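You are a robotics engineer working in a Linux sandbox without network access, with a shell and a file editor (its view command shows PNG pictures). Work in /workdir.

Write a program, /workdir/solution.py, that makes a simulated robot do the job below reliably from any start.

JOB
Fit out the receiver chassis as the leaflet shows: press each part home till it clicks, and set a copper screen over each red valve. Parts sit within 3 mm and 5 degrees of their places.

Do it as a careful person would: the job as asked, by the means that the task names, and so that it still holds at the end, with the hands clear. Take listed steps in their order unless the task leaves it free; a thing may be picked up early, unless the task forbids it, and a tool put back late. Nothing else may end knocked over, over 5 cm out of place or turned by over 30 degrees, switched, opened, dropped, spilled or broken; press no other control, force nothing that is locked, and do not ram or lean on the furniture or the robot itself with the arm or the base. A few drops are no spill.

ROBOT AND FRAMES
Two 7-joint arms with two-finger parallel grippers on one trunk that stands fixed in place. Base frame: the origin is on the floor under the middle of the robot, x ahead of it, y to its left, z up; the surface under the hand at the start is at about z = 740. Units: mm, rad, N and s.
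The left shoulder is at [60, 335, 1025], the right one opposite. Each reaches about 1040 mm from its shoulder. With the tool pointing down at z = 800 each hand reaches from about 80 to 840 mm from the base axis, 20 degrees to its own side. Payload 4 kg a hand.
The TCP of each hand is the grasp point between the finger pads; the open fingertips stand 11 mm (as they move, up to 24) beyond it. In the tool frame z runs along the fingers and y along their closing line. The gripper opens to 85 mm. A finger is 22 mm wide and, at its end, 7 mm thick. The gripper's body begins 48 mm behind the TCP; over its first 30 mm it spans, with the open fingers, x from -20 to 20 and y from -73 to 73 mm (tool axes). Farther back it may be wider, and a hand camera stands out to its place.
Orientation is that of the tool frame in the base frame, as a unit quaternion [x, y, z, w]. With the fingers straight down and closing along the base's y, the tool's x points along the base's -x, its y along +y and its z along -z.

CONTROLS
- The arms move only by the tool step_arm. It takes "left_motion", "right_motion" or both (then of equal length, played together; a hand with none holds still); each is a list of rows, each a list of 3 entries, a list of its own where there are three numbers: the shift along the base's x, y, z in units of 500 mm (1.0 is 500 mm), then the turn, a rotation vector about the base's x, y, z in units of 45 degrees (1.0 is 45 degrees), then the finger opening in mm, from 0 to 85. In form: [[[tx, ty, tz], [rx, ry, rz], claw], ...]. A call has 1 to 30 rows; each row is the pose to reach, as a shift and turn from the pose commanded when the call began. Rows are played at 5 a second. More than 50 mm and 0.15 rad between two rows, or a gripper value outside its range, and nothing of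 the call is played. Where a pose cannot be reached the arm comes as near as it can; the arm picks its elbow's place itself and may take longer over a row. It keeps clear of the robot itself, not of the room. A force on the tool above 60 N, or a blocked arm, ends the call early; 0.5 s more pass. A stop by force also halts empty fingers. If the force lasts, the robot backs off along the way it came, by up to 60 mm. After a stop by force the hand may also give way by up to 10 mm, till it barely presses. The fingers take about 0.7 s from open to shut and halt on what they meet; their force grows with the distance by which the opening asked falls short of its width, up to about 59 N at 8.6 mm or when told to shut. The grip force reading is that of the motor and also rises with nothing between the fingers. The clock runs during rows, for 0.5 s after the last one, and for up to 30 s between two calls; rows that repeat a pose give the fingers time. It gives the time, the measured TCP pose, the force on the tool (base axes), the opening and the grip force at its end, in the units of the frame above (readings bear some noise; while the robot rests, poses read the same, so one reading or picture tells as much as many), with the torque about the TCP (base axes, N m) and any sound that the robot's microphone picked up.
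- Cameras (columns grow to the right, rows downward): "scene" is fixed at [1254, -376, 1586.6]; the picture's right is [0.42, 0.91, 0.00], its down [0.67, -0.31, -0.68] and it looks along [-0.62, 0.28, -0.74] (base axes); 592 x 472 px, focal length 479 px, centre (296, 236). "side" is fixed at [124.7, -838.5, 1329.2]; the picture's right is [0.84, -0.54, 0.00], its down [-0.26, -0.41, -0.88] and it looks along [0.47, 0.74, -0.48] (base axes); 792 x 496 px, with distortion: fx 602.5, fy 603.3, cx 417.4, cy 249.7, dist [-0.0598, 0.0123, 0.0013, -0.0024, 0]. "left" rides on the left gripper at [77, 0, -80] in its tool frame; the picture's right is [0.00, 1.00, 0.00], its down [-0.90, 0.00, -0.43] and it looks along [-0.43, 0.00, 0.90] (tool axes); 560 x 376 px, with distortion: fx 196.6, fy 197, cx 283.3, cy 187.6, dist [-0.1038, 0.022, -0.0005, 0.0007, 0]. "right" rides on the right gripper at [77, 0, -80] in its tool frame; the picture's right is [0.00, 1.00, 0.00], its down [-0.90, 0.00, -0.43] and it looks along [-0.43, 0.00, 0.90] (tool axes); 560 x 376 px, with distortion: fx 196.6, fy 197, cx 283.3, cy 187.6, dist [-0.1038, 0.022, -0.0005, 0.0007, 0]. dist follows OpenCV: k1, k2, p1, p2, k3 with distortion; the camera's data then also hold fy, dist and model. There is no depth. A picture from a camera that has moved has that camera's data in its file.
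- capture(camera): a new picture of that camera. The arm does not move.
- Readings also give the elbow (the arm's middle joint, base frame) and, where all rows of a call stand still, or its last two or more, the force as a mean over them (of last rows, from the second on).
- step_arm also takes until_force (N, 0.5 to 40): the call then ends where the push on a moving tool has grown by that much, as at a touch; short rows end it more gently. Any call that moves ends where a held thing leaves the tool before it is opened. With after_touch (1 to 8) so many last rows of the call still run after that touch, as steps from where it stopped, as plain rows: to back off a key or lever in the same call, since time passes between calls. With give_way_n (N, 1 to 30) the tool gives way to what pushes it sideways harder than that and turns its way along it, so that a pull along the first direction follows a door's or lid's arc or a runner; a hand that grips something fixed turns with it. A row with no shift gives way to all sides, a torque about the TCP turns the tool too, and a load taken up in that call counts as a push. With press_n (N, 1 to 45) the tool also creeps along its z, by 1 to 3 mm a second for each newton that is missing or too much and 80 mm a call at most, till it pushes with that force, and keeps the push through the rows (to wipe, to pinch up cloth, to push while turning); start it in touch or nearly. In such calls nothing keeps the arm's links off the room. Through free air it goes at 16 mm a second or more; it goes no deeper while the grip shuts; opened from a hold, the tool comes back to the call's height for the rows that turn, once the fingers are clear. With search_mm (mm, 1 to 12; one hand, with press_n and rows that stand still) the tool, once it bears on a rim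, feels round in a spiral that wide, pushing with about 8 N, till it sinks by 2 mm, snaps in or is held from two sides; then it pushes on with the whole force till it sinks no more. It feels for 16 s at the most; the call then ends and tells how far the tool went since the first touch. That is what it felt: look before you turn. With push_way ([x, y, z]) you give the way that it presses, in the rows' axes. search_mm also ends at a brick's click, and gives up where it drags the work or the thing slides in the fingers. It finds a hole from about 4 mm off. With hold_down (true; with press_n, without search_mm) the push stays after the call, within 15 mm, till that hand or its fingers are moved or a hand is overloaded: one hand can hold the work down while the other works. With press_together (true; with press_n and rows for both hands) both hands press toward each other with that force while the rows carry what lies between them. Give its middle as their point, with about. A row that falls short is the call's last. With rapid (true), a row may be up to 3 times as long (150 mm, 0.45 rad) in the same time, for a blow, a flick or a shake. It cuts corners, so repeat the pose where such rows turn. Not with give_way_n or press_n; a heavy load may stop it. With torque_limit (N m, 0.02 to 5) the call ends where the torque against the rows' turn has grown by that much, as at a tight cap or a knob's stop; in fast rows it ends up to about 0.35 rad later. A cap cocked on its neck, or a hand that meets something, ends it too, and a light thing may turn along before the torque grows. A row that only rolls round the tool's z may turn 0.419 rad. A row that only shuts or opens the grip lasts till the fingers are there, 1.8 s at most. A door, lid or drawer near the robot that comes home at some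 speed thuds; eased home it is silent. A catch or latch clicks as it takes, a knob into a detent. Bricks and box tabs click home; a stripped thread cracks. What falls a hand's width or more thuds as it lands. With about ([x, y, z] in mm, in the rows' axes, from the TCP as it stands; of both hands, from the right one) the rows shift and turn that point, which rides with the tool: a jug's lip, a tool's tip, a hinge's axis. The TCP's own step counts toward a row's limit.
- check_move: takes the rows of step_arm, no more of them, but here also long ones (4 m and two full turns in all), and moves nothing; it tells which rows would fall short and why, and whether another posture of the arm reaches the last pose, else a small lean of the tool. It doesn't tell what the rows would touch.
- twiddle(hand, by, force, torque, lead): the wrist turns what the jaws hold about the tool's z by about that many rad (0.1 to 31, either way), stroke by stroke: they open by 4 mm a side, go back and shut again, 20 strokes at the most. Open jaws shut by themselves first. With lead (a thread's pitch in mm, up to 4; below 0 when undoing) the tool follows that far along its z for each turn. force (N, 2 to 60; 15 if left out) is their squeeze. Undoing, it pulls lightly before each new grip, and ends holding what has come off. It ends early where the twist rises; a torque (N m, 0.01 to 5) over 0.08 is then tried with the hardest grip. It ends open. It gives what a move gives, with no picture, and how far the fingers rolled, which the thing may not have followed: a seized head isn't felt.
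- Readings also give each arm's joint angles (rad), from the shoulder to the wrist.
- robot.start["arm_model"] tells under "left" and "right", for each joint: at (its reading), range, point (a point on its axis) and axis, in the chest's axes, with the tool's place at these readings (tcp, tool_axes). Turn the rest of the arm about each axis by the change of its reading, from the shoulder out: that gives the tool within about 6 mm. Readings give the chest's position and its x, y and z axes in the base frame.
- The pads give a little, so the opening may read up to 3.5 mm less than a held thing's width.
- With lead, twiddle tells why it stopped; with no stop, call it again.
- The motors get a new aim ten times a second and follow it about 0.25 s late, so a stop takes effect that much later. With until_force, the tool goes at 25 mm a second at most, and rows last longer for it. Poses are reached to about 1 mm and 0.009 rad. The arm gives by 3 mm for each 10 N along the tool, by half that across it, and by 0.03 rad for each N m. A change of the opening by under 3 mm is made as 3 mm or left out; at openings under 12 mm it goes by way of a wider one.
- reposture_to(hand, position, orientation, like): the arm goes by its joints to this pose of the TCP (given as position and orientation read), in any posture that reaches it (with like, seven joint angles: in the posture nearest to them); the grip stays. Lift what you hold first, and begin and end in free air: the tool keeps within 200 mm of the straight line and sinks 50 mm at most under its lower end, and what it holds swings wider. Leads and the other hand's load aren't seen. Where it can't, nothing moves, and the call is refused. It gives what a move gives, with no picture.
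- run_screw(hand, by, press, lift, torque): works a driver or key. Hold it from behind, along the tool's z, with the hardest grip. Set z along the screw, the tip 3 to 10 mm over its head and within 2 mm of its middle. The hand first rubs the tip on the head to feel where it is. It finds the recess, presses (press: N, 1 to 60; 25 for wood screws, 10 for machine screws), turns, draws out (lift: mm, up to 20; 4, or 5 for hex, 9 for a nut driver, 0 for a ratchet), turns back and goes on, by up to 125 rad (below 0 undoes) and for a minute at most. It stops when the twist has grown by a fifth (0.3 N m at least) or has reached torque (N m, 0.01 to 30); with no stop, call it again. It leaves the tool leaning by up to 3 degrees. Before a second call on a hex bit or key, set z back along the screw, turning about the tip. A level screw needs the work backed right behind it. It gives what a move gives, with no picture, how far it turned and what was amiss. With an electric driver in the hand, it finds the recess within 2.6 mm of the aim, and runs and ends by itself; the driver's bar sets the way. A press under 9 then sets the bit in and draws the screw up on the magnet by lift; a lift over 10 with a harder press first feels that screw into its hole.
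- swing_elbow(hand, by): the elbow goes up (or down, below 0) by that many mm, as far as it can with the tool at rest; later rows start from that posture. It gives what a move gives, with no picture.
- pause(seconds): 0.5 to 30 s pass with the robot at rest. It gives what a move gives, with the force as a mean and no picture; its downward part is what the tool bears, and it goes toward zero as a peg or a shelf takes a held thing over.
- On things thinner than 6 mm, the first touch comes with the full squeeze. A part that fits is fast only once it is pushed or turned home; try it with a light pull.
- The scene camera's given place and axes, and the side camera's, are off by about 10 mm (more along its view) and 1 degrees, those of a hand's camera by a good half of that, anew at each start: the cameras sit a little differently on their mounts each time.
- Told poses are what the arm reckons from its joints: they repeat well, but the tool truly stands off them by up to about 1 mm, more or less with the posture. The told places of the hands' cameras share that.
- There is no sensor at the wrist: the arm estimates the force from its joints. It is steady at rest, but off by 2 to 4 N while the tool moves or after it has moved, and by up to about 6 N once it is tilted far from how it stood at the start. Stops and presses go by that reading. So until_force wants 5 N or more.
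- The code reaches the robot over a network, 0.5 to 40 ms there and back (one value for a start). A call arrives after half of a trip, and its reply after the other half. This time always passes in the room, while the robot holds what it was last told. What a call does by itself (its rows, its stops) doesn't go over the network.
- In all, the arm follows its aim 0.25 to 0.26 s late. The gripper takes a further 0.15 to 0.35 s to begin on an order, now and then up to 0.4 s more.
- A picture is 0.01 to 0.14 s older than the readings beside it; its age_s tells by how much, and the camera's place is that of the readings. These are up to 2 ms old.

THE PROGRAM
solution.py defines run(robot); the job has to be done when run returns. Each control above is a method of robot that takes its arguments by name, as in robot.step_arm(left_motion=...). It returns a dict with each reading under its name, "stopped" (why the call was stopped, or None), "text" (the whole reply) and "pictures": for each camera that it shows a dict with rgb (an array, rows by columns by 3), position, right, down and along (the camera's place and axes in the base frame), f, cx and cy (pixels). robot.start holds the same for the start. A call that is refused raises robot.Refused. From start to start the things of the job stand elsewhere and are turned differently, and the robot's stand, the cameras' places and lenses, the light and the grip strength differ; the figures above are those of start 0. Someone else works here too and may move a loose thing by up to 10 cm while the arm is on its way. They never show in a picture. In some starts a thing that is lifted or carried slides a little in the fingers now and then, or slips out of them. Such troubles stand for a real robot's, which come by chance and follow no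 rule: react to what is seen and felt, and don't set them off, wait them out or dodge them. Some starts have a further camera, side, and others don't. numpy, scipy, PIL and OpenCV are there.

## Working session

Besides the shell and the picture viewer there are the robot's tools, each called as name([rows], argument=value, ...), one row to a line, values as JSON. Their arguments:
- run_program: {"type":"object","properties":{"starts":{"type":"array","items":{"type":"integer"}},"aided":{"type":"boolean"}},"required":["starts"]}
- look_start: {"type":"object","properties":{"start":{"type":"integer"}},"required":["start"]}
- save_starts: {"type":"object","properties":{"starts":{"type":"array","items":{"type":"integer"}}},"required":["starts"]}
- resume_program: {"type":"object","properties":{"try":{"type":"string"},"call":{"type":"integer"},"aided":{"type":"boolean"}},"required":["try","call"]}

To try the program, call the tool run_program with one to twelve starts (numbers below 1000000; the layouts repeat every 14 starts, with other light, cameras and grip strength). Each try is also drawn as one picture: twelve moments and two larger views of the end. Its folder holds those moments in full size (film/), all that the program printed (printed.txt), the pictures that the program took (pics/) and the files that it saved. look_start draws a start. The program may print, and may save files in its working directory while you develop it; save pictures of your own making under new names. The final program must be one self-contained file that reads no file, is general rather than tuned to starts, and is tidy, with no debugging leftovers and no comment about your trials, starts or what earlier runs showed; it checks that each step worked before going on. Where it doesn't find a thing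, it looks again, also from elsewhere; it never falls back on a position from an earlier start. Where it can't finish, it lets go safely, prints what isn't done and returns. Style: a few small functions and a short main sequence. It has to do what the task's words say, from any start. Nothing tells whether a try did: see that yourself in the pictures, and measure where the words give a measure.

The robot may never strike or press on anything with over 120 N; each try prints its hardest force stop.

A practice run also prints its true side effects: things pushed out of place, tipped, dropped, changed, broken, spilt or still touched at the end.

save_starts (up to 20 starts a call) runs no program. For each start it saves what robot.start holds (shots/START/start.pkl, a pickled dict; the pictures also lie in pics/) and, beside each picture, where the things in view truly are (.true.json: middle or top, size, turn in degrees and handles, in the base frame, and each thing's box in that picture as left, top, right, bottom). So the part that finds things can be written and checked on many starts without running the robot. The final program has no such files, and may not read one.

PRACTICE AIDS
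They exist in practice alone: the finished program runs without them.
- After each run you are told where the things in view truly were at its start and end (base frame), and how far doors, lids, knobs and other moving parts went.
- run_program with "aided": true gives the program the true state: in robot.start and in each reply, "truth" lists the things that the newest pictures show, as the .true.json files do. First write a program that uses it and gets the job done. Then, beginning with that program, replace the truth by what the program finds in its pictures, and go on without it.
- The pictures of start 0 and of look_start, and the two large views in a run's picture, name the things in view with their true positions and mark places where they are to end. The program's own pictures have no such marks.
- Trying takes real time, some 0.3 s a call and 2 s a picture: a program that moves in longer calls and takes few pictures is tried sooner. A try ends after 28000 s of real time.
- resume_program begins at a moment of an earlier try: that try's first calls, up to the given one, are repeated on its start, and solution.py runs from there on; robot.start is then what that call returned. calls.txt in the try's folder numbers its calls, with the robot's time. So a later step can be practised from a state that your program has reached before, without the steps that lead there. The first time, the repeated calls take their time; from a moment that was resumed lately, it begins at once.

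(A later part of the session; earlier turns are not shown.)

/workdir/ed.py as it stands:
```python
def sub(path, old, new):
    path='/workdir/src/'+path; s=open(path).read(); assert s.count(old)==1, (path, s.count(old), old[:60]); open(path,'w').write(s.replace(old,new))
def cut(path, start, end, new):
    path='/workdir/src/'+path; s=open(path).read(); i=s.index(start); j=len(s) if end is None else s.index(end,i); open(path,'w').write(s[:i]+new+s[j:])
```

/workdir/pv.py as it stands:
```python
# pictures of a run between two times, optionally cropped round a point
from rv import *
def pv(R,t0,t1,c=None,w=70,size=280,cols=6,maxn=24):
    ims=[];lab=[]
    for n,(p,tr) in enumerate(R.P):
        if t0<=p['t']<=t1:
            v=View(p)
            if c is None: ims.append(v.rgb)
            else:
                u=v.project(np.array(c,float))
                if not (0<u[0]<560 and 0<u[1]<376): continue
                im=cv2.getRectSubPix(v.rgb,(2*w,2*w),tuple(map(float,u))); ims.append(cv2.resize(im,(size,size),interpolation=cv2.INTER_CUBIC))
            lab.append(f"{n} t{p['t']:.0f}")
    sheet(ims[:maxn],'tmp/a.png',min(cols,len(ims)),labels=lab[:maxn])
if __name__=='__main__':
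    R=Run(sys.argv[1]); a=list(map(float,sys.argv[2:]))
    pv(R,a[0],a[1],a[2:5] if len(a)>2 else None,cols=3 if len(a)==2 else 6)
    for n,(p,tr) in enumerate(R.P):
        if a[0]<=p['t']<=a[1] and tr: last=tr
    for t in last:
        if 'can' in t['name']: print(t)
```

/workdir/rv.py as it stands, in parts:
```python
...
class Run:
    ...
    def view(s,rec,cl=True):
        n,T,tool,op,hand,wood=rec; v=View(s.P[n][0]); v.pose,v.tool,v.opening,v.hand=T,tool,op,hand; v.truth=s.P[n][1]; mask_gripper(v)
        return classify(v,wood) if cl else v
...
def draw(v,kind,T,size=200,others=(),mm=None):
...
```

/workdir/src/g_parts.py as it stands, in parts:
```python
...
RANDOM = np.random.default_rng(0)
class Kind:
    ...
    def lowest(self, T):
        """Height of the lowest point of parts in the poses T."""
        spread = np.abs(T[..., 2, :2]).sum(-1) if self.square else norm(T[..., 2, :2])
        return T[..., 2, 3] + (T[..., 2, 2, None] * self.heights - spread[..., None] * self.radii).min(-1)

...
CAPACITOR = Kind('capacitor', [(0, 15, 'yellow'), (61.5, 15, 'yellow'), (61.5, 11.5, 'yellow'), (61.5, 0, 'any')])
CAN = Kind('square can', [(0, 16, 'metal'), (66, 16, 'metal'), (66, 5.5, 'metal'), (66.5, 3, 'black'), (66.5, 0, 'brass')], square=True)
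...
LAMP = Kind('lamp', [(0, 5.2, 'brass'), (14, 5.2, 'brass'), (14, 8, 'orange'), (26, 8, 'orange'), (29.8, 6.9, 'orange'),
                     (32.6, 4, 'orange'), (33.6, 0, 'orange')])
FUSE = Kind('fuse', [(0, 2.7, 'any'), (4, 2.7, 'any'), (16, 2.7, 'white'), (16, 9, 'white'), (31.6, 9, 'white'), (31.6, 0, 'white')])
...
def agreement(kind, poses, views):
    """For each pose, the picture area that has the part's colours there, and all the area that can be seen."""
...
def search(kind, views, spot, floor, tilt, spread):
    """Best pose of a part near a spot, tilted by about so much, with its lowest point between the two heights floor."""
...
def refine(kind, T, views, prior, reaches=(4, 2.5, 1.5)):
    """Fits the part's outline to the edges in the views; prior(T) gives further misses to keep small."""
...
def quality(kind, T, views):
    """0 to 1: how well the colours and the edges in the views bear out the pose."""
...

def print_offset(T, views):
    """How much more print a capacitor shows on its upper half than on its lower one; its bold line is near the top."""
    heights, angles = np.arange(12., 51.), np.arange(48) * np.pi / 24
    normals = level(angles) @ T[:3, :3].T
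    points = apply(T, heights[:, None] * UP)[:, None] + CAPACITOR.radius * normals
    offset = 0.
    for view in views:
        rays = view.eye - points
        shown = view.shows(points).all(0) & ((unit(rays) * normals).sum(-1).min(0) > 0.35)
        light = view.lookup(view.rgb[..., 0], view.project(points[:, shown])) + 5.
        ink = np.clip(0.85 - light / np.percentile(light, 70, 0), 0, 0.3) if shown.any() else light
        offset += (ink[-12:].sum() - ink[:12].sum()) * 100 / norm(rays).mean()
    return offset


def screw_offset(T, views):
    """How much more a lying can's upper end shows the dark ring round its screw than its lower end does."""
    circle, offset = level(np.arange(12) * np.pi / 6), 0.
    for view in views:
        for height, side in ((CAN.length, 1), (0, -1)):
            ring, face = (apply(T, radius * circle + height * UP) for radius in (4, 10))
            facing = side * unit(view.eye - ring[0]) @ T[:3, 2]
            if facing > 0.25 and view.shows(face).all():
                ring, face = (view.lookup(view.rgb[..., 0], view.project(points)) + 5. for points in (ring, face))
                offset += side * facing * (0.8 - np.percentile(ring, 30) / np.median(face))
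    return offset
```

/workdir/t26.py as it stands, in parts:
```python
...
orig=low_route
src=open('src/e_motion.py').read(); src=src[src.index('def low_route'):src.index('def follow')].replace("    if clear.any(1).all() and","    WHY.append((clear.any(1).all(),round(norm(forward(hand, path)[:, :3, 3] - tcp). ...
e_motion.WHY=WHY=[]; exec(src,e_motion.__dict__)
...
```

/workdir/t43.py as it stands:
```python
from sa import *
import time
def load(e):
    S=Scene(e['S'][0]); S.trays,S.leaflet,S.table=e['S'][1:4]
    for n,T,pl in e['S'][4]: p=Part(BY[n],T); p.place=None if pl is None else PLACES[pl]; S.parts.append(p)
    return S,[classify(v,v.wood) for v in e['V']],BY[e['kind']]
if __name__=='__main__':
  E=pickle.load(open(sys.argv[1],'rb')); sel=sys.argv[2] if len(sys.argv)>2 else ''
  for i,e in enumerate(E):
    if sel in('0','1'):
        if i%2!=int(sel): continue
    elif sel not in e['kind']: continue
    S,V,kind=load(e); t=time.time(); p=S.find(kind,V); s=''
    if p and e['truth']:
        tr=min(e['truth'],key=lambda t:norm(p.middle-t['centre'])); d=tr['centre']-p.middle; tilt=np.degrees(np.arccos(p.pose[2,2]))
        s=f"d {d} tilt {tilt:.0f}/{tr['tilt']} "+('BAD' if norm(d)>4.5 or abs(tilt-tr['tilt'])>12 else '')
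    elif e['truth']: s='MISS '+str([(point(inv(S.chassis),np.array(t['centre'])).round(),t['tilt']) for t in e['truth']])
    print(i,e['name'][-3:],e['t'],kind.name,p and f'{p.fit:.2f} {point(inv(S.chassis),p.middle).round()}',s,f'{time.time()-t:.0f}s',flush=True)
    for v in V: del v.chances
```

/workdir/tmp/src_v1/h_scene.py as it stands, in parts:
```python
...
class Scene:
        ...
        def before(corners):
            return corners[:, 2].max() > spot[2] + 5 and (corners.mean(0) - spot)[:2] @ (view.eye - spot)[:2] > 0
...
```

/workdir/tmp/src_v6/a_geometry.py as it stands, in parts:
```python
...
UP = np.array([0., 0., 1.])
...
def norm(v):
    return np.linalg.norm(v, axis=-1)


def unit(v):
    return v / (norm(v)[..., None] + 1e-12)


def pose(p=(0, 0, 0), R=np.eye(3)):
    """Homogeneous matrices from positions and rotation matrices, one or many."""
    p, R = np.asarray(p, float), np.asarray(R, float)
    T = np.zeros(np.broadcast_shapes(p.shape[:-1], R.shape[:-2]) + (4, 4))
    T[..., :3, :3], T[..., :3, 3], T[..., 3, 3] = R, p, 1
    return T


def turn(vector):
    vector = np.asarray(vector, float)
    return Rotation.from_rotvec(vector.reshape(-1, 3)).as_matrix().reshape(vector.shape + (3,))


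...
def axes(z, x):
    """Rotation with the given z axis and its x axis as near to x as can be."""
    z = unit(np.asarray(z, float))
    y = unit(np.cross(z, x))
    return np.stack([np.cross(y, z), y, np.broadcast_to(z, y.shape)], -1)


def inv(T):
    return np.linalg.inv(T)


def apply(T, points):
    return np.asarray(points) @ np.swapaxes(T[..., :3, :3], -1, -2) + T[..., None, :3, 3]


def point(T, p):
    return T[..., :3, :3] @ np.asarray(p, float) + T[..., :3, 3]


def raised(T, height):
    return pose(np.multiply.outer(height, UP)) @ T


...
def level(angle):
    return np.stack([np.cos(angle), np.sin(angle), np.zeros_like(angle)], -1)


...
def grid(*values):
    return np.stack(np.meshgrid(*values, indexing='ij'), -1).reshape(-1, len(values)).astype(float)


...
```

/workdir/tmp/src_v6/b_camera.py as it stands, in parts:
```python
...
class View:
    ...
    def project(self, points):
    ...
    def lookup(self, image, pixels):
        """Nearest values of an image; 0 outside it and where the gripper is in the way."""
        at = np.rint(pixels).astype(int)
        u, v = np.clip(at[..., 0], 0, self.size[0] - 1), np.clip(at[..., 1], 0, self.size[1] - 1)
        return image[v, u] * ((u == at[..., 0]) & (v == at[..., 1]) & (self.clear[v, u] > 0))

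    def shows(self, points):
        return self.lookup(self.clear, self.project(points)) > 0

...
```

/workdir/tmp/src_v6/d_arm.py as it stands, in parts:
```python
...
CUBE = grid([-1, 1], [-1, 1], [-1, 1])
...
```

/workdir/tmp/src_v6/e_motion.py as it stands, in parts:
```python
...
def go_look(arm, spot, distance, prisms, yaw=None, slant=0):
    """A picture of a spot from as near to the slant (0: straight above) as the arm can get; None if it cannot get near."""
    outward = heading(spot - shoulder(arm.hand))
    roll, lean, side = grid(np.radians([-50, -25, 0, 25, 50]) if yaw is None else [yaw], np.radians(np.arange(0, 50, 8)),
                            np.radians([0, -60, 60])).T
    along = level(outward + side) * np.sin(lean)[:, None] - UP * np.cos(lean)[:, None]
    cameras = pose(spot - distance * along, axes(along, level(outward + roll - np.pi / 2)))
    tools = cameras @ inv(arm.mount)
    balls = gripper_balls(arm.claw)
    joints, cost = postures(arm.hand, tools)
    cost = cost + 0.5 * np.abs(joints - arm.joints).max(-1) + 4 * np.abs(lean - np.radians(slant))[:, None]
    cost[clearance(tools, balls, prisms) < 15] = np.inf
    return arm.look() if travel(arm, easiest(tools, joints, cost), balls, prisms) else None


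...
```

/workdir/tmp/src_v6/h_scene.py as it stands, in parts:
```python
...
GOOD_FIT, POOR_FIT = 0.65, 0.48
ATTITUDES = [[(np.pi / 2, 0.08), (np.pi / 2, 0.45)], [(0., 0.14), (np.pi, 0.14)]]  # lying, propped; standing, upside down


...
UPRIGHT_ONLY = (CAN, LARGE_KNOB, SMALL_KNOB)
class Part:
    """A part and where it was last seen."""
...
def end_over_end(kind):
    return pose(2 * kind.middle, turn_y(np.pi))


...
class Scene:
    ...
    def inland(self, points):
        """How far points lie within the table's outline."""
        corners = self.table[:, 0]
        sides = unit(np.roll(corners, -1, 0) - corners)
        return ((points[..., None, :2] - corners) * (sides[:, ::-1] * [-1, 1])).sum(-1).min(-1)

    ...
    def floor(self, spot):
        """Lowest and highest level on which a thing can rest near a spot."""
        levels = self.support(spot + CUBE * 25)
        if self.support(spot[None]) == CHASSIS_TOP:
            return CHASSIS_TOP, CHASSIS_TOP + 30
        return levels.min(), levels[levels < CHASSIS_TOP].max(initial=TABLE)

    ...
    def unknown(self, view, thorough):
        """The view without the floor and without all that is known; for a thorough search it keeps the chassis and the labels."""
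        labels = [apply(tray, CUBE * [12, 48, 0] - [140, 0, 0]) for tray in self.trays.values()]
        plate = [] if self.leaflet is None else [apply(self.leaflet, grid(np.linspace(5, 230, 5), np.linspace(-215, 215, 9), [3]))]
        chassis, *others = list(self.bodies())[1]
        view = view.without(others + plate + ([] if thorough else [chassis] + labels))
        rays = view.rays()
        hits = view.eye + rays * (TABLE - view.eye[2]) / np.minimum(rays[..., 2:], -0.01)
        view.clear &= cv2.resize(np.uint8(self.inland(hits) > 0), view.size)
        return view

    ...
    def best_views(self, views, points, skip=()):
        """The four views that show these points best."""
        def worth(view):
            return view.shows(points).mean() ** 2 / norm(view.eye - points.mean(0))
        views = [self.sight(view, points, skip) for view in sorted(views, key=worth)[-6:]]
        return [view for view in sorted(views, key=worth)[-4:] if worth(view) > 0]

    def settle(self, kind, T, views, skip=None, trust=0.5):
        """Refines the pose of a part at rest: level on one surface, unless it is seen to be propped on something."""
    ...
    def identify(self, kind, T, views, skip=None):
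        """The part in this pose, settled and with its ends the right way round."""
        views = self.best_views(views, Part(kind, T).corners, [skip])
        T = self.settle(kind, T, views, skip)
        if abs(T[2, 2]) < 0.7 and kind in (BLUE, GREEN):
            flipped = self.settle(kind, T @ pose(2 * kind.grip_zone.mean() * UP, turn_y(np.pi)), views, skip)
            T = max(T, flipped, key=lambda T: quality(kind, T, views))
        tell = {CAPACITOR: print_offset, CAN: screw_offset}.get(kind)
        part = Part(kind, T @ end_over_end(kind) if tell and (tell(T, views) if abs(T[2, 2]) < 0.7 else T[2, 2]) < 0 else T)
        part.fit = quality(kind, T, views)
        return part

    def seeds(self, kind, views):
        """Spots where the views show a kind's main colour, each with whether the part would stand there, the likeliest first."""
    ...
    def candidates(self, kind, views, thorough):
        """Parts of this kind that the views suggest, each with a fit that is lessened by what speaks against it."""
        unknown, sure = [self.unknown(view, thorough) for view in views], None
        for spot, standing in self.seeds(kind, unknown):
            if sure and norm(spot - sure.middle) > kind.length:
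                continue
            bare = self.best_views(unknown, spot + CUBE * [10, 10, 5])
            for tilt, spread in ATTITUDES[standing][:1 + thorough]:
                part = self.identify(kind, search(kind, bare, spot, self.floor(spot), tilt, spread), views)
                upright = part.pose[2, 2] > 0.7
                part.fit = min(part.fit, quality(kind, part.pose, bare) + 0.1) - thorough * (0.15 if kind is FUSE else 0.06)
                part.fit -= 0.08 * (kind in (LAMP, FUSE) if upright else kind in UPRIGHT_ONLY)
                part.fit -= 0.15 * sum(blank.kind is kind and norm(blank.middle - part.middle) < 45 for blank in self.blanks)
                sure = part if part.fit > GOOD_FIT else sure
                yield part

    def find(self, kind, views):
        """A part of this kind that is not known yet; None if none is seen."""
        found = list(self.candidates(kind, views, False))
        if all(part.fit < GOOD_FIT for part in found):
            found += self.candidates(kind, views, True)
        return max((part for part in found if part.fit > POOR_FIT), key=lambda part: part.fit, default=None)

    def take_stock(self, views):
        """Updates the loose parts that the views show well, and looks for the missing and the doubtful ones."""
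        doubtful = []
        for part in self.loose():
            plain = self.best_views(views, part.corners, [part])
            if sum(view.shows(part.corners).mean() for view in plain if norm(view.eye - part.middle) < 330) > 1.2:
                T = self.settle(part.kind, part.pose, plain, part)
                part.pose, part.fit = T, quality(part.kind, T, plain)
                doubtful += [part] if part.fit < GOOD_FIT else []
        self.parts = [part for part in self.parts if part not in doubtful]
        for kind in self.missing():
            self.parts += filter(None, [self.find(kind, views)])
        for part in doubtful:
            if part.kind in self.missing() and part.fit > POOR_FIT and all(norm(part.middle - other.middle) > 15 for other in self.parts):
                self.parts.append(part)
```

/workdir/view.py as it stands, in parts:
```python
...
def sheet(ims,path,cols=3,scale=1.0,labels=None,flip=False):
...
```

View /workdir/tmp/a.png

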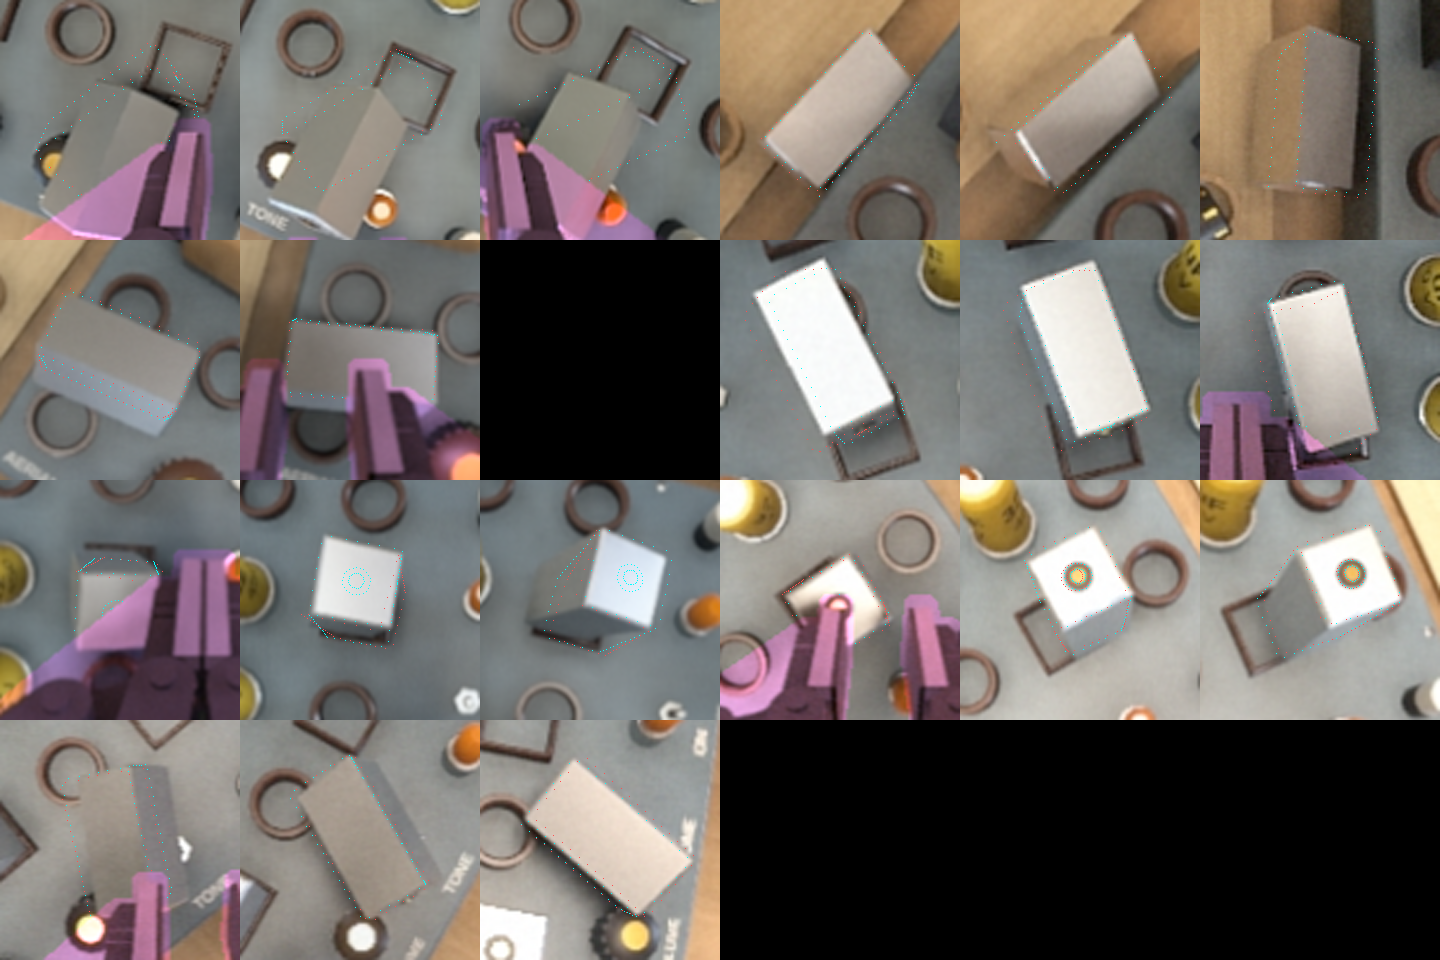

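```bash
cd /workdir; cat > t45.py <<'EOF'
from t43 import *
import h_scene
E=pickle.load(open(sys.argv[1],'rb')); ims=[]
for i in map(int,sys.argv[2].split(',')):
    e=E[i]; S,V,kind=load(e); c=np.array(e['truth'][0]['centre'],float); print(i,e['truth'][0]['tilt'],e['truth'][0]['foot_top_z'])
    U=[S.unknown(v,True) for v in V]; print('  seeds',[((s-c).round().astype(int).tolist(),st) for s,st in S.seeds(kind,U)])
    res=[]; t0=time.time()
    for k in range(3):
        spot=c+[0,0,12]+RANDOM.normal(size=3)*4; bare=S.best_views(U,spot+CUBE*[10,10,5]); T=search(kind,bare,spot,S.floor(spot),np.pi/2,.08)
        views=S.best_views(V,Part(kind,T).corners); top=point(T,kind.middle)+UP*kind.radius; line=[]
        for a in np.radians([0,-15,15,-30,30,45]):
            P=pose(top)@pose(R=turn(a*T[:3,2]))@pose(-top)@T; m=point(P,kind.middle)
            P=refine(kind,P,views,lambda T:(point(T,kind.middle)-m)*.2,(7,5,3,2,1.5)); q=quality(kind,P,views); res.append((q,P)); line.append(f'{q:.2f}/{norm(point(P,kind.middle)-c):.0f}')
        print('  ',point(T,kind.middle)-c,T[2,:3].round(2).tolist(),*line)
    q,P=max(res,key=lambda r:r[0]); print('  best',round(q,2),point(P,kind.middle)-c,P[2,:3].round(2).tolist(),round(time.time()-t0))
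    ims+=[draw(v,kind,P,240) for v in V]+[np.zeros((240,240,3),np.uint8)]*(3-len(V))
sheet(ims,'tmp/a.png',6,labels=['']*len(ims))
EOF
export OMP_NUM_THREADS=1 OPENBLAS_NUM_THREADS=1; python t45.py tmp/ev.pkl 3,11,25,26,43,47 | cut -c1-260
```

```text
3 77 [784.0, 843.0]
  seeds [([-18, -7, 38], True), ([-18, -7, 3], False), ([-103, 343, -33], False), ([-88, 338, 2], True), ([67, 253, -41], False), ([32, 93, 3], False), ([62, -67, 3], False), ([152, 33, -41], False), ([62, -22, 3], False), ([-38, -87, 3], False)]
   [1.3 1.3 1.6] [0.72, 0.69, 0.06] 0.71/1 0.42/1 0.60/3 0.36/8 0.44/3 0.42/8
   [-1.8 -2.5 17.2] [0.63, 0.77, 0.02] 0.61/2 0.34/18 0.32/15 0.38/19 0.24/23 0.22/25
   [1.3 0.6 1.4] [0.75, 0.65, 0.1] 0.70/1 0.68/1 0.56/2 0.33/7 0.46/4 0.44/10
  best 0.71 [-0.4  0.1 -0.6] [0.69, 0.7, 0.2] 5
11 91 [740.0, 783.0]
  seeds [([-19, -5, 11], False), ([-24, -5, 46], True), ([-174, 95, 19], False), ([-54, -250, 55], False), ([-109, -30, 55], False), ([-29, -305, 55], False), ([-19, -270, 90], True), ([-64, -200, 90], True), ([-164, 105, 54], True), ([-139, -30, 11], False)]
   [-3.  -3.8  4.4] [-0.98, -0.19, -0.03] 0.80/2 0.79/1 0.66/9 0.65/3 0.63/13 0.54/19
   [-2.5 -9.8  6.3] [-0.99, 0.12, -0.11] 0.63/11 0.60/4 0.53/15 0.79/2 0.53/20 0.15/26
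   [ 0.3 -8.1 12.9] [0.01, -0.76, 0.65] 0.43/11 0.43/11 0.32/20 0.38/11 0.31/19 0.26/20
  best 0.8 [ 0.2 -1.4 -0.8] [-0.93, -0.36, -0.05] 4
25 90 [784.0, 826.0]
  seeds [([9, -17, 11], False), ([-1, -7, 46], True), ([-126, 143, -25], False), ([-121, 178, -25], False), ([-116, 123, 10], True), ([-76, -47, -33], False), ([104, -102, 11], False), ([114, 33, 11], False), ([-51, 8, 11], False), ([134, -162, -33], False)]
   [ 9.7  1.4 10.4] [-0.98, -0.18, -0.0] 0.60/13 0.59/16 0.59/8 0.39/21 0.87/1 0.87/1
   [ 0.3 -0.8  5.7] [-0.94, 0.33, -0.08] 0.87/1 0.69/6 0.87/1 0.56/8 0.62/6 0.18/17
   [ 6.3 -0.8 20.9] [0.73, 0.66, 0.16] 0.59/8 0.49/25 0.42/22 0.53/19 0.29/24 0.28/31
  best 0.87 [ 0.3  0.6 -0.4] [-0.91, 0.4, -0.01] 3
26 95 [791.0, 828.0]
  seeds [([0, -14, 42], True), ([0, -19, 7], False), ([-5, 21, 7], False), ([-60, -114, 42], True), ([-5, 176, 42], True), ([-30, 246, -37], False), ([140, -329, -2], True), ([-80, 241, -37], False), ([-5, -99, 7], False), ([-80, 161, 42], True)]
   [ 0.5 -2.8 12.3] [-0.99, 0.12, -0.08] 0.86/1 0.86/1 0.82/4 0.86/2 0.58/13 0.49/20
   [3.2 1.1 6.1] [-0.96, -0.21, 0.17] 0.86/3 0.86/3 0.86/1 0.55/15 0.86/1 0.72/9
   [-0.2 -3.2  8.8] [-1.0, 0.05, -0.07] 0.86/1 0.86/1 0.86/3 0.86/1 0.67/8 0.49/19
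  best 0.86 [-0.2  0.1  1.2] [-1.0, 0.01, 0.06] 4
43 87 [784.0, 832.0]
  seeds [([18, -2, 8], False), ([-17, 13, 8], False), ([-12, 18, 42], True), ([18, 3, 42], True), ([-102, -277, -28], False), ([-87, -217, 6], True), ([-22, 98, 42], True), ([-2, 163, 8], False), ([58, 113, 8], False), ([93, 68, 42], True)]
   [6.7 6.5 7.1] [-1.0, 0.03, 0.0] 0.66/8 0.62/17 0.68/3 0.62/18 0.79/2 0.48/3
   [5.8 2.6 8.2] [-0.94, 0.33, -0.08] 0.72/3 0.66/6 0.79/2 0.64/16 0.47/4 0.15/16
   [1.1 3.9 4.9] [-0.95, 0.3, -0.01] 0.73/3 0.64/7 0.79/2 0.63/17 0.48/2 0.11/10
  best 0.79 [-0.5  0.8 -1.7] [-0.87, 0.49, 0.04] 4
47 99 [784.0, 826.0]
  seeds [([1, -6, 46], True), ([11, -11, 11], False), ([6, -81, 46], True), ([-109, -186, 10], True), ([-54, -56, 11], False), ([-119, -271, -25], False), ([-109, -231, 10], True), ([-119, -216, -25], False), ([-44, -71, 46], True), ([-49, -26, 46], True)]
   [-14.6  -9.4  25.7] [-0.64, 0.77, 0.05] 0.35/29 0.25/35 0.45/24 0.25/40 0.49/20 0.45/31
   [ -5.1 -18.4  25.1] [-0.68, -0.05, 0.73] 0.27/28 0.22/32 0.25/30 0.23/31 0.22/34 0.23/36
   [-13.8  -4.7  19.3] [-0.08, 0.23, 0.97] 0.19/25 0.23/23 0.23/24 0.20/22 0.22/24 0.20/22
  best 0.49 [-6.6 -2.2 18.3] [-0.25, 0.97, -0.03] 4
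```

```bash
cd /workdir; python - <<'EOF'
from ed import *
sub('g_parts.py',"""def print_offset(T, views):""","""def rock(kind, T, views, floor):
    \"\"\"The best fit of a square part that may rest askew, tried from several slants of its upper face.\"\"\"
    order = np.abs(T[2, :3]).argsort()
    top = pose(point(T, kind.middle) + UP * (kind.length / 2 if order[2] == 2 else kind.radius))
    starts = top @ pose(R=turn(grid([-0.5, -0.2, 0.2, 0.5], [0, 1]) @ [[1, 0], [0, 0]] @ T[:3, order[:2]].T)) @ inv(top) @ T
    fits = [refine(kind, start, views, lambda T: 0.2 * (point(T, kind.middle) - point(start, kind.middle)), (7, 5, 3, 2, 1.5))
            for start in [T, *raised(starts, np.minimum(floor + 4 - kind.lowest(starts), 0))]]
    return max(fits, key=lambda T: quality(kind, T, views))


def print_offset(T, views):""")
sub('g_parts.py',"""turn(grid([-0.5, -0.2, 0.2, 0.5], [0, 1]) @ [[1, 0], [0, 0]] @ T[:3, order[:2]].T))""","""turn(np.kron([[-0.5], [-0.2], [0.2], [0.5]], T[:3, order[:2]].T)))""")
sub('h_scene.py',"""                part = self.identify(kind, search(kind, bare, spot, self.floor(spot), tilt, spread), views)
""","""                T = search(kind, bare, spot, self.floor(spot), tilt, spread)
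                if kind.square and (thorough or not standing) and np.divide(*agreement(kind, T, bare)) > 0.45:
                    T = rock(kind, T, self.best_views(views, Part(kind, T).corners), self.floor(spot)[0])
                part = self.identify(kind, T, views)
""")
EOF
sed -n 1,60p src/a_geometry.py; export OMP_NUM_THREADS=1 OPENBLAS_NUM_THREADS=1; python t43.py tmp/ev.pkl can & python t44.py tmp/ev.pkl 47,27,3 | cut -c1-200; wait
```

```text
import cv2
import numpy as np
from scipy.optimize import least_squares
from scipy.spatial.transform import Rotation

# ---------------------------------------------------------------- geometry

UP = np.array([0., 0., 1.])
TABLE = 740.


def norm(v):
    return np.linalg.norm(v, axis=-1)


def unit(v):
    return v / (norm(v)[..., None] + 1e-12)


def pose(p=(0, 0, 0), R=np.eye(3)):
    """Homogeneous matrices from positions and rotation matrices, one or many."""
    p, R = np.asarray(p, float), np.asarray(R, float)
    T = np.zeros(np.broadcast_shapes(p.shape[:-1], R.shape[:-2]) + (4, 4))
    T[..., :3, :3], T[..., :3, 3], T[..., 3, 3] = R, p, 1
    return T


def turn(vector):
    vector = np.asarray(vector, float)
    return Rotation.from_rotvec(vector.reshape(-1, 3)).as_matrix().reshape(vector.shape + (3,))


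def turn_y(angle):
    return turn(np.multiply.outer(angle, [0, 1, 0]))


def turn_z(angle):
    return turn(np.multiply.outer(angle, UP))


def axes(z, x):
    """Rotation with the given z axis and its x axis as near to x as can be."""
    z = unit(np.asarray(z, float))
    y = unit(np.cross(z, x))
    return np.stack([np.cross(y, z), y, np.broadcast_to(z, y.shape)], -1)


def inv(T):
    return np.linalg.inv(T)


def apply(T, points):
    return np.asarray(points) @ np.swapaxes(T[..., :3, :3], -1, -2) + T[..., None, :3, 3]


def point(T, p):
    return T[..., :3, :3] @ np.asarray(p, float) + T[..., :3, 3]


def raised(T, height):
3 129 1040 square can None MISS [(array([-53., -70.,  29.]), 77)] 40s
11 131 946 square can 0.70 [ 29. 203. -23.] d [ 0.4  0.9 -0.4] tilt 89/91  3s
25 132 1202 square can 0.72 [-33. 142.  21.] d [-0.3 -0.7  0.2] tilt 90/90  16s
26 132 1329 square can 0.73 [ -4. -57.  26.] d [-0.2 -0.1 -1. ] tilt 87/95  17s
27 132 1523 square can None MISS [(array([ -2., -90.,  37.]), 159)] 38s
47 [{'name': 'square filter can', 'centre': [612.0, -105.0, 805.0], 'size': [32.0, 32.0, 68.0], 'yaw': -65.0, 'tilt': 99, 'foot_top_z': [784.0, 826.0]}]
  search [ -1.7 -12.9  17. ] [-0.23, -0.19, 0.95] 0.58 0.28 -> [ -2.7 -11.5  17.4] [-0.2, -0.22, 0.96] 0.3
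  search [-7.4  0.9 14.4] [0.69, 0.68, -0.23] 0.6 0.44 -> [-7.5  0.9 14.8] [0.7, 0.69, -0.2] 0.44
  search [ -8.7 -10.6  10.1] [-0.7, 0.62, -0.35] 0.62 0.37 -> [ -8.7 -11.2  11.5] [-0.71, 0.62, -0.35] 0.37
  search [-7.7 -2.  20.5] [-0.66, 0.15, 0.74] 0.6 0.32 -> [-7.3 -2.3 20.2] [-0.67, 0.14, 0.72] 0.3
  search [-6.  -5.4 18.9] [0.05, -0.49, 0.87] 0.51 0.25 -> [-6.  -5.9 19. ] [0.05, -0.5, 0.86] 0.25
27 [{'name': 'square filter can', 'centre': [640.0, -40.0, 821.0], 'size': [32.0, 32.0, 68.0], 'yaw': -1.0, 'tilt': 159, 'foot_top_z': [783.0, 858.0]}]
  search [-1.6  1.  -1.9] [0.06, -0.28, 0.96] 0.74 0.5 -> [-1.9  1.5  0. ] [0.05, -0.28, 0.96] 0.48
  search [-6.3  6.2  2.1] [-0.15, 0.17, -0.97] 0.78 0.72 -> [-6.1  5.9  2.1] [0.16, 0.17, 0.97] 0.65
  search [-0.1  1.4 -0.7] [0.07, -0.33, 0.94] 0.75 0.51 -> [0.1 1.6 0.4] [0.06, -0.34, 0.94] 0.51
  search [-2.9  1.4 -2.5] [-0.24, -0.07, 0.97] 0.73 0.5 -> [-3.6  1.9 -0.1] [-0.23, -0.06, 0.97] 0.5
  search [-22.1  -1.3   2.9] [0.28, -0.39, 0.88] 0.64 0.28 -> [-22.1  -1.5   3.2] [0.28, -0.39, 0.88] 0.27
  search [-4.  -0.8 -3.6] [0.02, -0.19, 0.98] 0.72 0.44 -> [-3.7  1.7 -0.2] [0.06, -0.23, 0.97] 0.5
3 [{'name': 'square filter can', 'centre': [639.0, -72.0, 813.0], 'size': [32.0, 32.0, 68.0], 'yaw': -81.0, 'tilt': 77, 'foot_top_z': [784.0, 843.0]}]
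  search [10.2 11.4 15.7] [0.55, 0.03, 0.83] 0.53 0.26 -> [11.8 10.4 14.4] [0.52, 0.04, 0.85] 0.26
  search [-12.   -1.5  15.2] [0.17, 0.37, -0.91] 0.55 0.52 -> [-11.7  -1.7  15.1] [-0.17, 0.36, 0.92] 0.42
  search [-0.5  0.1 -0.6] [-0.7, -0.69, 0.2] 0.66 0.72 -> [-0.4  0.1 -0.2] [-0.69, -0.7, 0.2] 0.72
  search [-10.8  -5.1   7.6] [-0.02, 0.32, 0.95] 0.54 0.28 -> [-10.7  -3.6   4.3] [-0.0, -0.0, 1.0] 0.3
42 133 1522 square can 0.76 [  -5. -101.   45.] d [-0.3 -3.5 -2.6] tilt 7/0  19s
43 133 1663 square can 0.66 [-47. -33.  22.] d [-0.1 -0.6  1.5] tilt 91/87  19s
47 133 3255 square can 0.52 [ 250. -176.  -11.] d [-280.1  121.7   31.7] tilt 0/99 BAD 23s
```

```bash
cd /workdir; cat > t46.py <<'EOF'
from t43 import *
def ratio(T,v,side):
    h=CAN.length if side>0 else 0; circle=level(np.arange(16)*np.pi/8)
    disc=apply(T,np.vstack([r*circle for r in (2,3.5,5,6.5)])+h*UP); face=apply(T,11*circle+h*UP)
    facing=side*unit(v.eye-disc[0])@T[:3,2]
    if facing<.25 or not v.shows(face).all(): return None
    d,f=(v.lookup(v.rgb[...,2],v.project(p))+5. for p in (disc,face))
    return facing,norm(v.eye-disc[0]),np.percentile(d,12)/np.percentile(f,25),np.median(f)
out=[]
for name in ['019_start126','019_start127','019_start138','022_start129','022_start131','022_start132','022_start133']:
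    R=Run(name)
    for f in R.F:
        Ts=[T for n,T in f['parts'] if n=='square can'] if f['tag']=='scene' else [f['T']] if f['kind']=='square can' else []
        for T in Ts:
            V=[R.view(r,False) for r in f['views']]; r=[(s,ratio(T,v,s)) for v in V for s in (1,-1)]
            r=sorted([(s,x) for s,x in r if x and x[1]<340],key=lambda a:a[1][1])[:4]
            print(name[-3:],f['tag'],int(f['t']),round(T[2,2],1),' '.join(f'{"T" if s>0 else "B"}({x[0]:.1f} {x[1]:.0f} r{x[2]:.2f} {x[3]:.0f})' for s,x in r))
    del R
EOF
export OMP_NUM_THREADS=1 OPENBLAS_NUM_THREADS=1; python t46.py | cut -c1-130 | awk 'NF>4' | awk '$2!="seat" || NR%3==0'; python pv.py 022_start133 3255 3268 612 -105 805 >/dev/null
```

```text
126 scene 85 1.0 T(0.7 268 r0.27 173) T(0.7 272 r0.26 103) T(0.7 280 r0.31 194) T(0.6 311 r0.27 112)
126 scene 85 1.0 T(0.7 266 r0.23 200) T(0.7 269 r0.27 233) T(0.7 278 r0.22 142) T(0.6 311 r0.29 97)
126 again 295 1.0 T(0.7 256 r0.23 190) T(0.7 262 r0.23 154) T(0.6 319 r0.25 168)
126 again 396 1.0 T(1.0 199 r0.26 214) T(0.8 234 r0.24 206)
126 again 568 1.0 T(0.8 236 r0.22 206) T(0.7 267 r0.22 144) T(0.6 308 r0.24 146)
126 close 621 1.0 T(0.8 128 r0.18 58) T(0.8 141 r0.22 94)
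126 close 669 1.0 T(0.4 165 r0.29 116) T(0.7 184 r0.29 153)
126 seat 700 1.0 T(0.6 168 r0.26 105)
127 scene 88 1.0 T(0.8 220 r0.24 152) T(0.7 254 r0.22 129) T(0.7 257 r0.20 204) T(0.6 309 r0.27 141)
127 scene 88 1.0 T(0.8 251 r0.26 240) T(0.7 283 r0.23 196)
127 close 510 1.0 T(1.0 145 r0.25 154) T(1.0 164 r0.25 135)
127 close 550 1.0 T(0.8 130 r0.24 142) T(0.9 182 r0.23 223)
127 close 653 0.0 T(0.4 143 r0.24 102)
138 scene 139 1.0 T(1.0 213 r0.18 112) T(0.9 242 r0.22 198) T(0.7 286 r0.25 256) T(0.6 319 r0.28 129)
138 scene 139 1.0 T(1.0 211 r0.33 254) T(0.8 266 r0.21 160) T(0.8 269 r0.20 214) T(0.8 277 r0.22 242)
138 close 948 1.0 T(0.8 158 r0.20 162) T(0.9 210 r0.22 236)
138 close 981 1.0 T(0.8 154 r0.21 122) T(0.9 166 r0.18 111)
129 scene 105 1.0 T(0.8 233 r0.24 240) T(0.7 265 r0.21 199) T(0.7 266 r0.22 208) T(0.7 277 r0.20 157)
129 scene 105 1.0 T(0.7 262 r0.22 112) T(0.7 267 r0.22 169) T(0.7 278 r0.24 200) T(0.6 310 r0.23 126)
129 close 1022 1.0 T(0.9 129 r0.23 166) T(0.9 150 r0.17 124)
129 close 1216 1.0 T(1.0 131 r0.16 40) T(1.0 193 r0.19 110)
129 seat 1248 1.0 T(0.9 151 r0.14 98)
131 scene 97 1.0 T(0.8 231 r0.26 214) T(0.7 255 r0.28 202) T(0.7 272 r0.23 171) T(0.5 288 r0.28 102)
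131 scene 97 1.0 T(0.8 219 r0.23 138) T(0.7 248 r0.22 170) T(0.7 253 r0.24 96) T(0.5 314 r0.28 110)
131 again 811 1.0 T(0.8 212 r0.25 186) T(0.7 258 r0.25 152) T(0.6 305 r0.25 145)
131 close 879 1.0 T(1.0 145 r0.26 144) T(1.0 165 r0.25 134)
131 close 930 1.0 T(1.0 129 r0.20 47) T(1.0 190 r0.20 126)
131 again 1300 0.0 B(0.3 266 r1.19 66) B(0.4 303 r1.04 72) B(0.3 323 r0.92 78)
132 scene 95 1.0 T(0.8 232 r0.23 212) T(0.7 264 r0.23 226) T(0.7 268 r0.20 208) T(0.6 299 r0.30 102)
132 scene 95 1.0 T(0.8 228 r0.25 158) T(0.7 249 r0.28 122) T(0.7 269 r0.27 184) T(0.7 270 r0.27 194)
132 close 297 1.0 T(0.9 149 r0.22 130) T(0.9 162 r0.18 160)
132 again 322 1.0 T(0.9 195 r0.21 202) T(0.9 196 r0.21 174)
132 close 1137 1.0 T(1.0 144 r0.24 134) T(0.9 164 r0.25 130)
132 close 1189 1.0 T(0.9 124 r0.18 36) T(1.0 185 r0.32 111)
132 close 1379 0.1 T(0.8 141 r0.97 62) T(0.6 152 r1.05 52)
133 scene 96 1.0 T(0.8 238 r0.23 182) T(0.7 261 r0.25 153) T(0.7 274 r0.23 226) T(0.7 276 r0.24 214)
133 scene 96 1.0 T(0.7 268 r0.29 247) T(0.7 271 r0.34 260) T(0.7 281 r0.25 214) T(0.5 318 r0.28 137)
133 again 863 1.0 T(0.6 299 r0.26 199)
133 close 1505 1.0 T(0.9 149 r0.26 175) T(0.9 162 r0.29 216)
133 again 1531 1.0 T(1.0 189 r0.36 260) T(0.9 206 r0.30 258)
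133 close 1547 1.0 T(0.9 157 r0.17 64) T(0.9 184 r0.31 74)
133 again 1555 1.0 T(1.0 190 r0.43 260) T(1.0 190 r0.35 260) T(0.9 191 r0.57 260)
133 close 1563 1.0 T(0.9 150 r0.25 70) T(0.9 177 r0.30 66)
133 seat 1623 1.0 T(0.9 191 r0.30 130)
133 close 1644 1.0 T(0.6 150 r0.25 81) T(0.4 160 r0.24 110)
133 again 3271 -0.0 B(0.3 253 r1.01 114)
```

View /workdir/tmp/a.png

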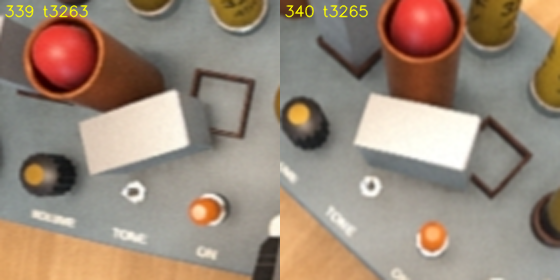

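```bash
cd /workdir; python - <<'EOF'
from ed import *
cut('g_parts.py','def screw_offset(T, views):',None,'''def screw_offset(T, views):
    """Above 0 where the views show a can's dark screw at its upper end, below 0 where they show it the other way round."""
    circle, offset = level(np.arange(16) * np.pi / 8), 0.
    for view in views:
        for height, side in ((CAN.length, 1), (0, -1)):
            disc, face = (apply(T, np.kron(radii, circle) + height * UP) for radii in ([[2], [3.5], [5], [6.5]], 11))
            facing = side * unit(view.eye - disc[0]) @ T[:3, 2]
            if facing > 0.25 and view.shows(face).all():
                disc, face = (view.lookup(view.rgb[..., 2], view.project(points)) + 5. for points in (disc, face))
                offset += side * facing * (0.75 - min(np.percentile(disc, 12) / np.percentile(face, 25), 1))
    return offset


def upside_down(kind, T, views):
    """Whether the views show a can or a capacitor with its ends the other way round."""
    if kind is CAPACITOR:
        return (print_offset(T, views) if abs(T[2, 2]) < 0.7 else T[2, 2]) < 0
    return kind is CAN and screw_offset(T, views) < -0.04
''')
sub('h_scene.py',"""        tell = {CAPACITOR: print_offset, CAN: screw_offset}.get(kind)
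        part = Part(kind, T @ end_over_end(kind) if tell and (tell(T, views) if abs(T[2, 2]) < 0.7 else T[2, 2]) < 0 else T)
        part.fit = quality(kind, T, views)
""","""        part = Part(kind, T @ end_over_end(kind) if upside_down(kind, T, views) else T)
        part.fit = max(quality(kind, each, views) for each in (T, part.pose))
""")
sub('h_scene.py',"""ATTITUDES = [[(np.pi / 2, 0.08), (np.pi / 2, 0.45)], [(0., 0.14), (np.pi, 0.14)]]  # lying, propped; standing, upside down
""","""ATTITUDES = [[(np.pi / 2, 0.08, 10), (np.pi / 2, 0.45, 30)],  # lying, propped: tilt, its spread, and height above the floor
             [(0., 0.14, 10), (np.pi, 0.14, 10)]]  # standing, upside down
""")
cut('h_scene.py',"""            bare = self.best_views(unknown, spot + CUBE""","""    def find(self""","""            bare, (low, high) = self.best_views(unknown, spot + CUBE * [10, 10, 5]), self.floor(spot)
            for tilt, spread, lift in ATTITUDES[standing][:1 + thorough]:
                T = search(kind, bare, spot, (low, min(high, low + lift)), tilt, spread)
                if kind.square and (thorough or not standing) and np.divide(*agreement(kind, T, bare)) > 0.45:
                    T = rock(kind, T, self.best_views(views, Part(kind, T).corners), low)
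                part = self.identify(kind, T, views)
                part.fit = min(part.fit, quality(kind, part.pose, bare) + 0.1 + 0.1 * thorough) - self.doubt(part, bare, thorough)
                sure = part if part.fit > GOOD_FIT else sure
                yield part

    def doubt(self, part, views, thorough):
        \"\"\"What speaks against a find: poor sight of it, an unusual pose, or an empty grip there before.\"\"\"
        kind, upright = part.kind, part.pose[2, 2] > 0.7
        shown = sum(view.shows(part.corners).mean() * np.clip(4.3 - norm(view.eye - part.middle) / 100, 0, 1) for view in views)
        return (0.4 * max(1 - shown, 0) + thorough * (0.15 if kind is FUSE else 0.06)
                + 0.08 * (kind in (LAMP, FUSE) if upright else kind in UPRIGHT_ONLY)
                + 0.15 * sum(blank.kind is kind and norm(blank.middle - part.middle) < 45 for blank in self.blanks))

""")
sub('h_scene.py',"""                T = self.settle(part.kind, part.pose, plain, part)
""","""                T = self.settle(part.kind, part.pose, plain, part)
                T = T @ end_over_end(CAN) if part.kind is CAN and upside_down(CAN, T, plain) else T
""")
sub('h_scene.py',"""        view.clear &= cv2.resize(np.uint8(self.inland(hits) > 0), view.size)
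""","""        view.clear &= cv2.resize(np.uint8(self.inland(hits) > 0), view.size)
""")
sub('e_motion.py',"""    roll, lean, side = grid(np.radians([-50, -25, 0, 25, 50]) if yaw is None else [yaw], np.radians(np.arange(0, 50, 8)),
                            np.radians([0, -60, 60])).T
""","""    roll, lean, side, further = grid(np.radians([-50, -25, 0, 25, 50]) if yaw is None else [yaw], np.radians(np.arange(0, 50, 8)),
                                     np.radians([0, -60, 60]), [0, 20]).T
""")
sub('e_motion.py',"""    cameras = pose(spot - distance * along, axes(""","""    cameras = pose(spot - (distance + further[:, None]) * along, axes(""")
sub('e_motion.py',"""+ 4 * np.abs(lean - np.radians(slant))[:, None]""","""+ (4 * np.abs(lean - np.radians(slant)) + further / 40)[:, None]""")
EOF
export OMP_NUM_THREADS=1 OPENBLAS_NUM_THREADS=1; (python t43.py tmp/ev.pkl 0 > tmp/o0.txt & python t43.py tmp/ev.pkl 1 > tmp/o1.txt; wait); sort -n tmp/o0.txt tmp/o1.txt > tmp/new.txt; grep -E "can|knob|BAD|None|lamp|fuse|clear" tmp/new.txt | cut -c1-150
```

```text
0 129 166 large knob 0.87 [-71.  59.  21.] d [-0.   1.1 -0.7] tilt 26/29  7s
1 129 658 lamp 0.80 [ -10. -239.  -28.]  1s
3 129 1040 square can None MISS [(array([-53., -70.,  29.]), 77)] 46s
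6 129 1965 copper screen None MISS [(array([ 740.,  559., -747.]), 180)] 0s
7 131 154 large knob 0.73 [-84. 102.  11.] d [-0.1 -0.  -0. ] tilt 0/0  7s
8 131 239 small knob 0.93 [-57. 341. -25.] d [-0.6 -0.1 -0. ] tilt 0/0  2s
9 131 324 small knob None MISS [(array([ -78., -201.,  -31.]), 166)] 12s
11 131 946 square can 0.70 [ 29. 203. -23.] d [ 0.1  0.9 -0.1] tilt 90/91  3s
12 131 1291 blue coil None MISS [(array([ -97.,  115., -769.]), 90)] 0s
16 131 2792 clear valve 0.59 [ -63. -126.   16.] d [-0.8  0.7 -0.5] tilt 90/90  17s
17 131 3003 clear valve 0.81 [  -7. -245.  -21.] d [ 0.4 -0.2  0.5] tilt 90/90  2s
19 131 4141 copper screen 0.79 [-77. 502.  -7.] d [-0.1  0.2  0. ] tilt 180/0 BAD 1s
20 132 155 large knob 0.83 [ 31. 213. -25.] d [-0.8  0.3  0. ] tilt 0/0  1s
21 132 221 small knob None MISS [(array([-276.,  -64., -773.]), 0)] 10s
23 132 702 fuse 0.83 [  41. -375.  -27.]  1s
25 132 1202 square can None MISS [(array([-33., 141.,  21.]), 90)] 35s
26 132 1329 square can 0.54 [ -4. -49.  27.] d [ 0.2 -7.7 -2.2] tilt 95/95 BAD 29s
27 132 1523 square can 0.61 [ -2. -89.  37.] d [-0.1 -1.5 -0.4] tilt 160/159  35s
33 132 2493 copper screen 0.90 [-10. 311.   1.] d [0.4 0.8 0. ] tilt 0/180 BAD 1s
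35 132 2771 clear valve None MISS [(array([-11165.,  -9536., -60827.]), 159)] 9s
36 133 150 large knob 0.65 [-49. 253. -17.] d [ 2.3 -1.8 -3.5] tilt 136/160 BAD 1s
37 133 362 small knob 0.61 [-175.  197.  -30.] d [94.9  8.5 -0. ] tilt 90/143 BAD 12s
38 133 526 small knob 0.54 [-25. 188. -22.] d [ 0.1  3.  -8. ] tilt 90/90 BAD 8s
39 133 808 fuse 0.81 [ -57. -385.  -27.]  1s
40 133 978 lamp None  4s
42 133 1522 square can 0.75 [  -5. -103.   44.] d [ 0.1 -1.9 -2. ] tilt 4/0  26s
43 133 1663 square can 0.65 [-47. -33.  22.] d [-0.2 -0.6  1.7] tilt 91/87  32s
45 133 3004 clear valve 0.77 [-48. 285. -20.] d [ 0.3 -0.8  0.4] tilt 90/90  2s
46 133 3100 clear valve 0.49 [  13. -103.   22.] d [-1.3 -1.9  0.5] tilt 95/95  13s
47 133 3255 square can None MISS [(array([-30., -55.,  21.]), 99)] 32s
```

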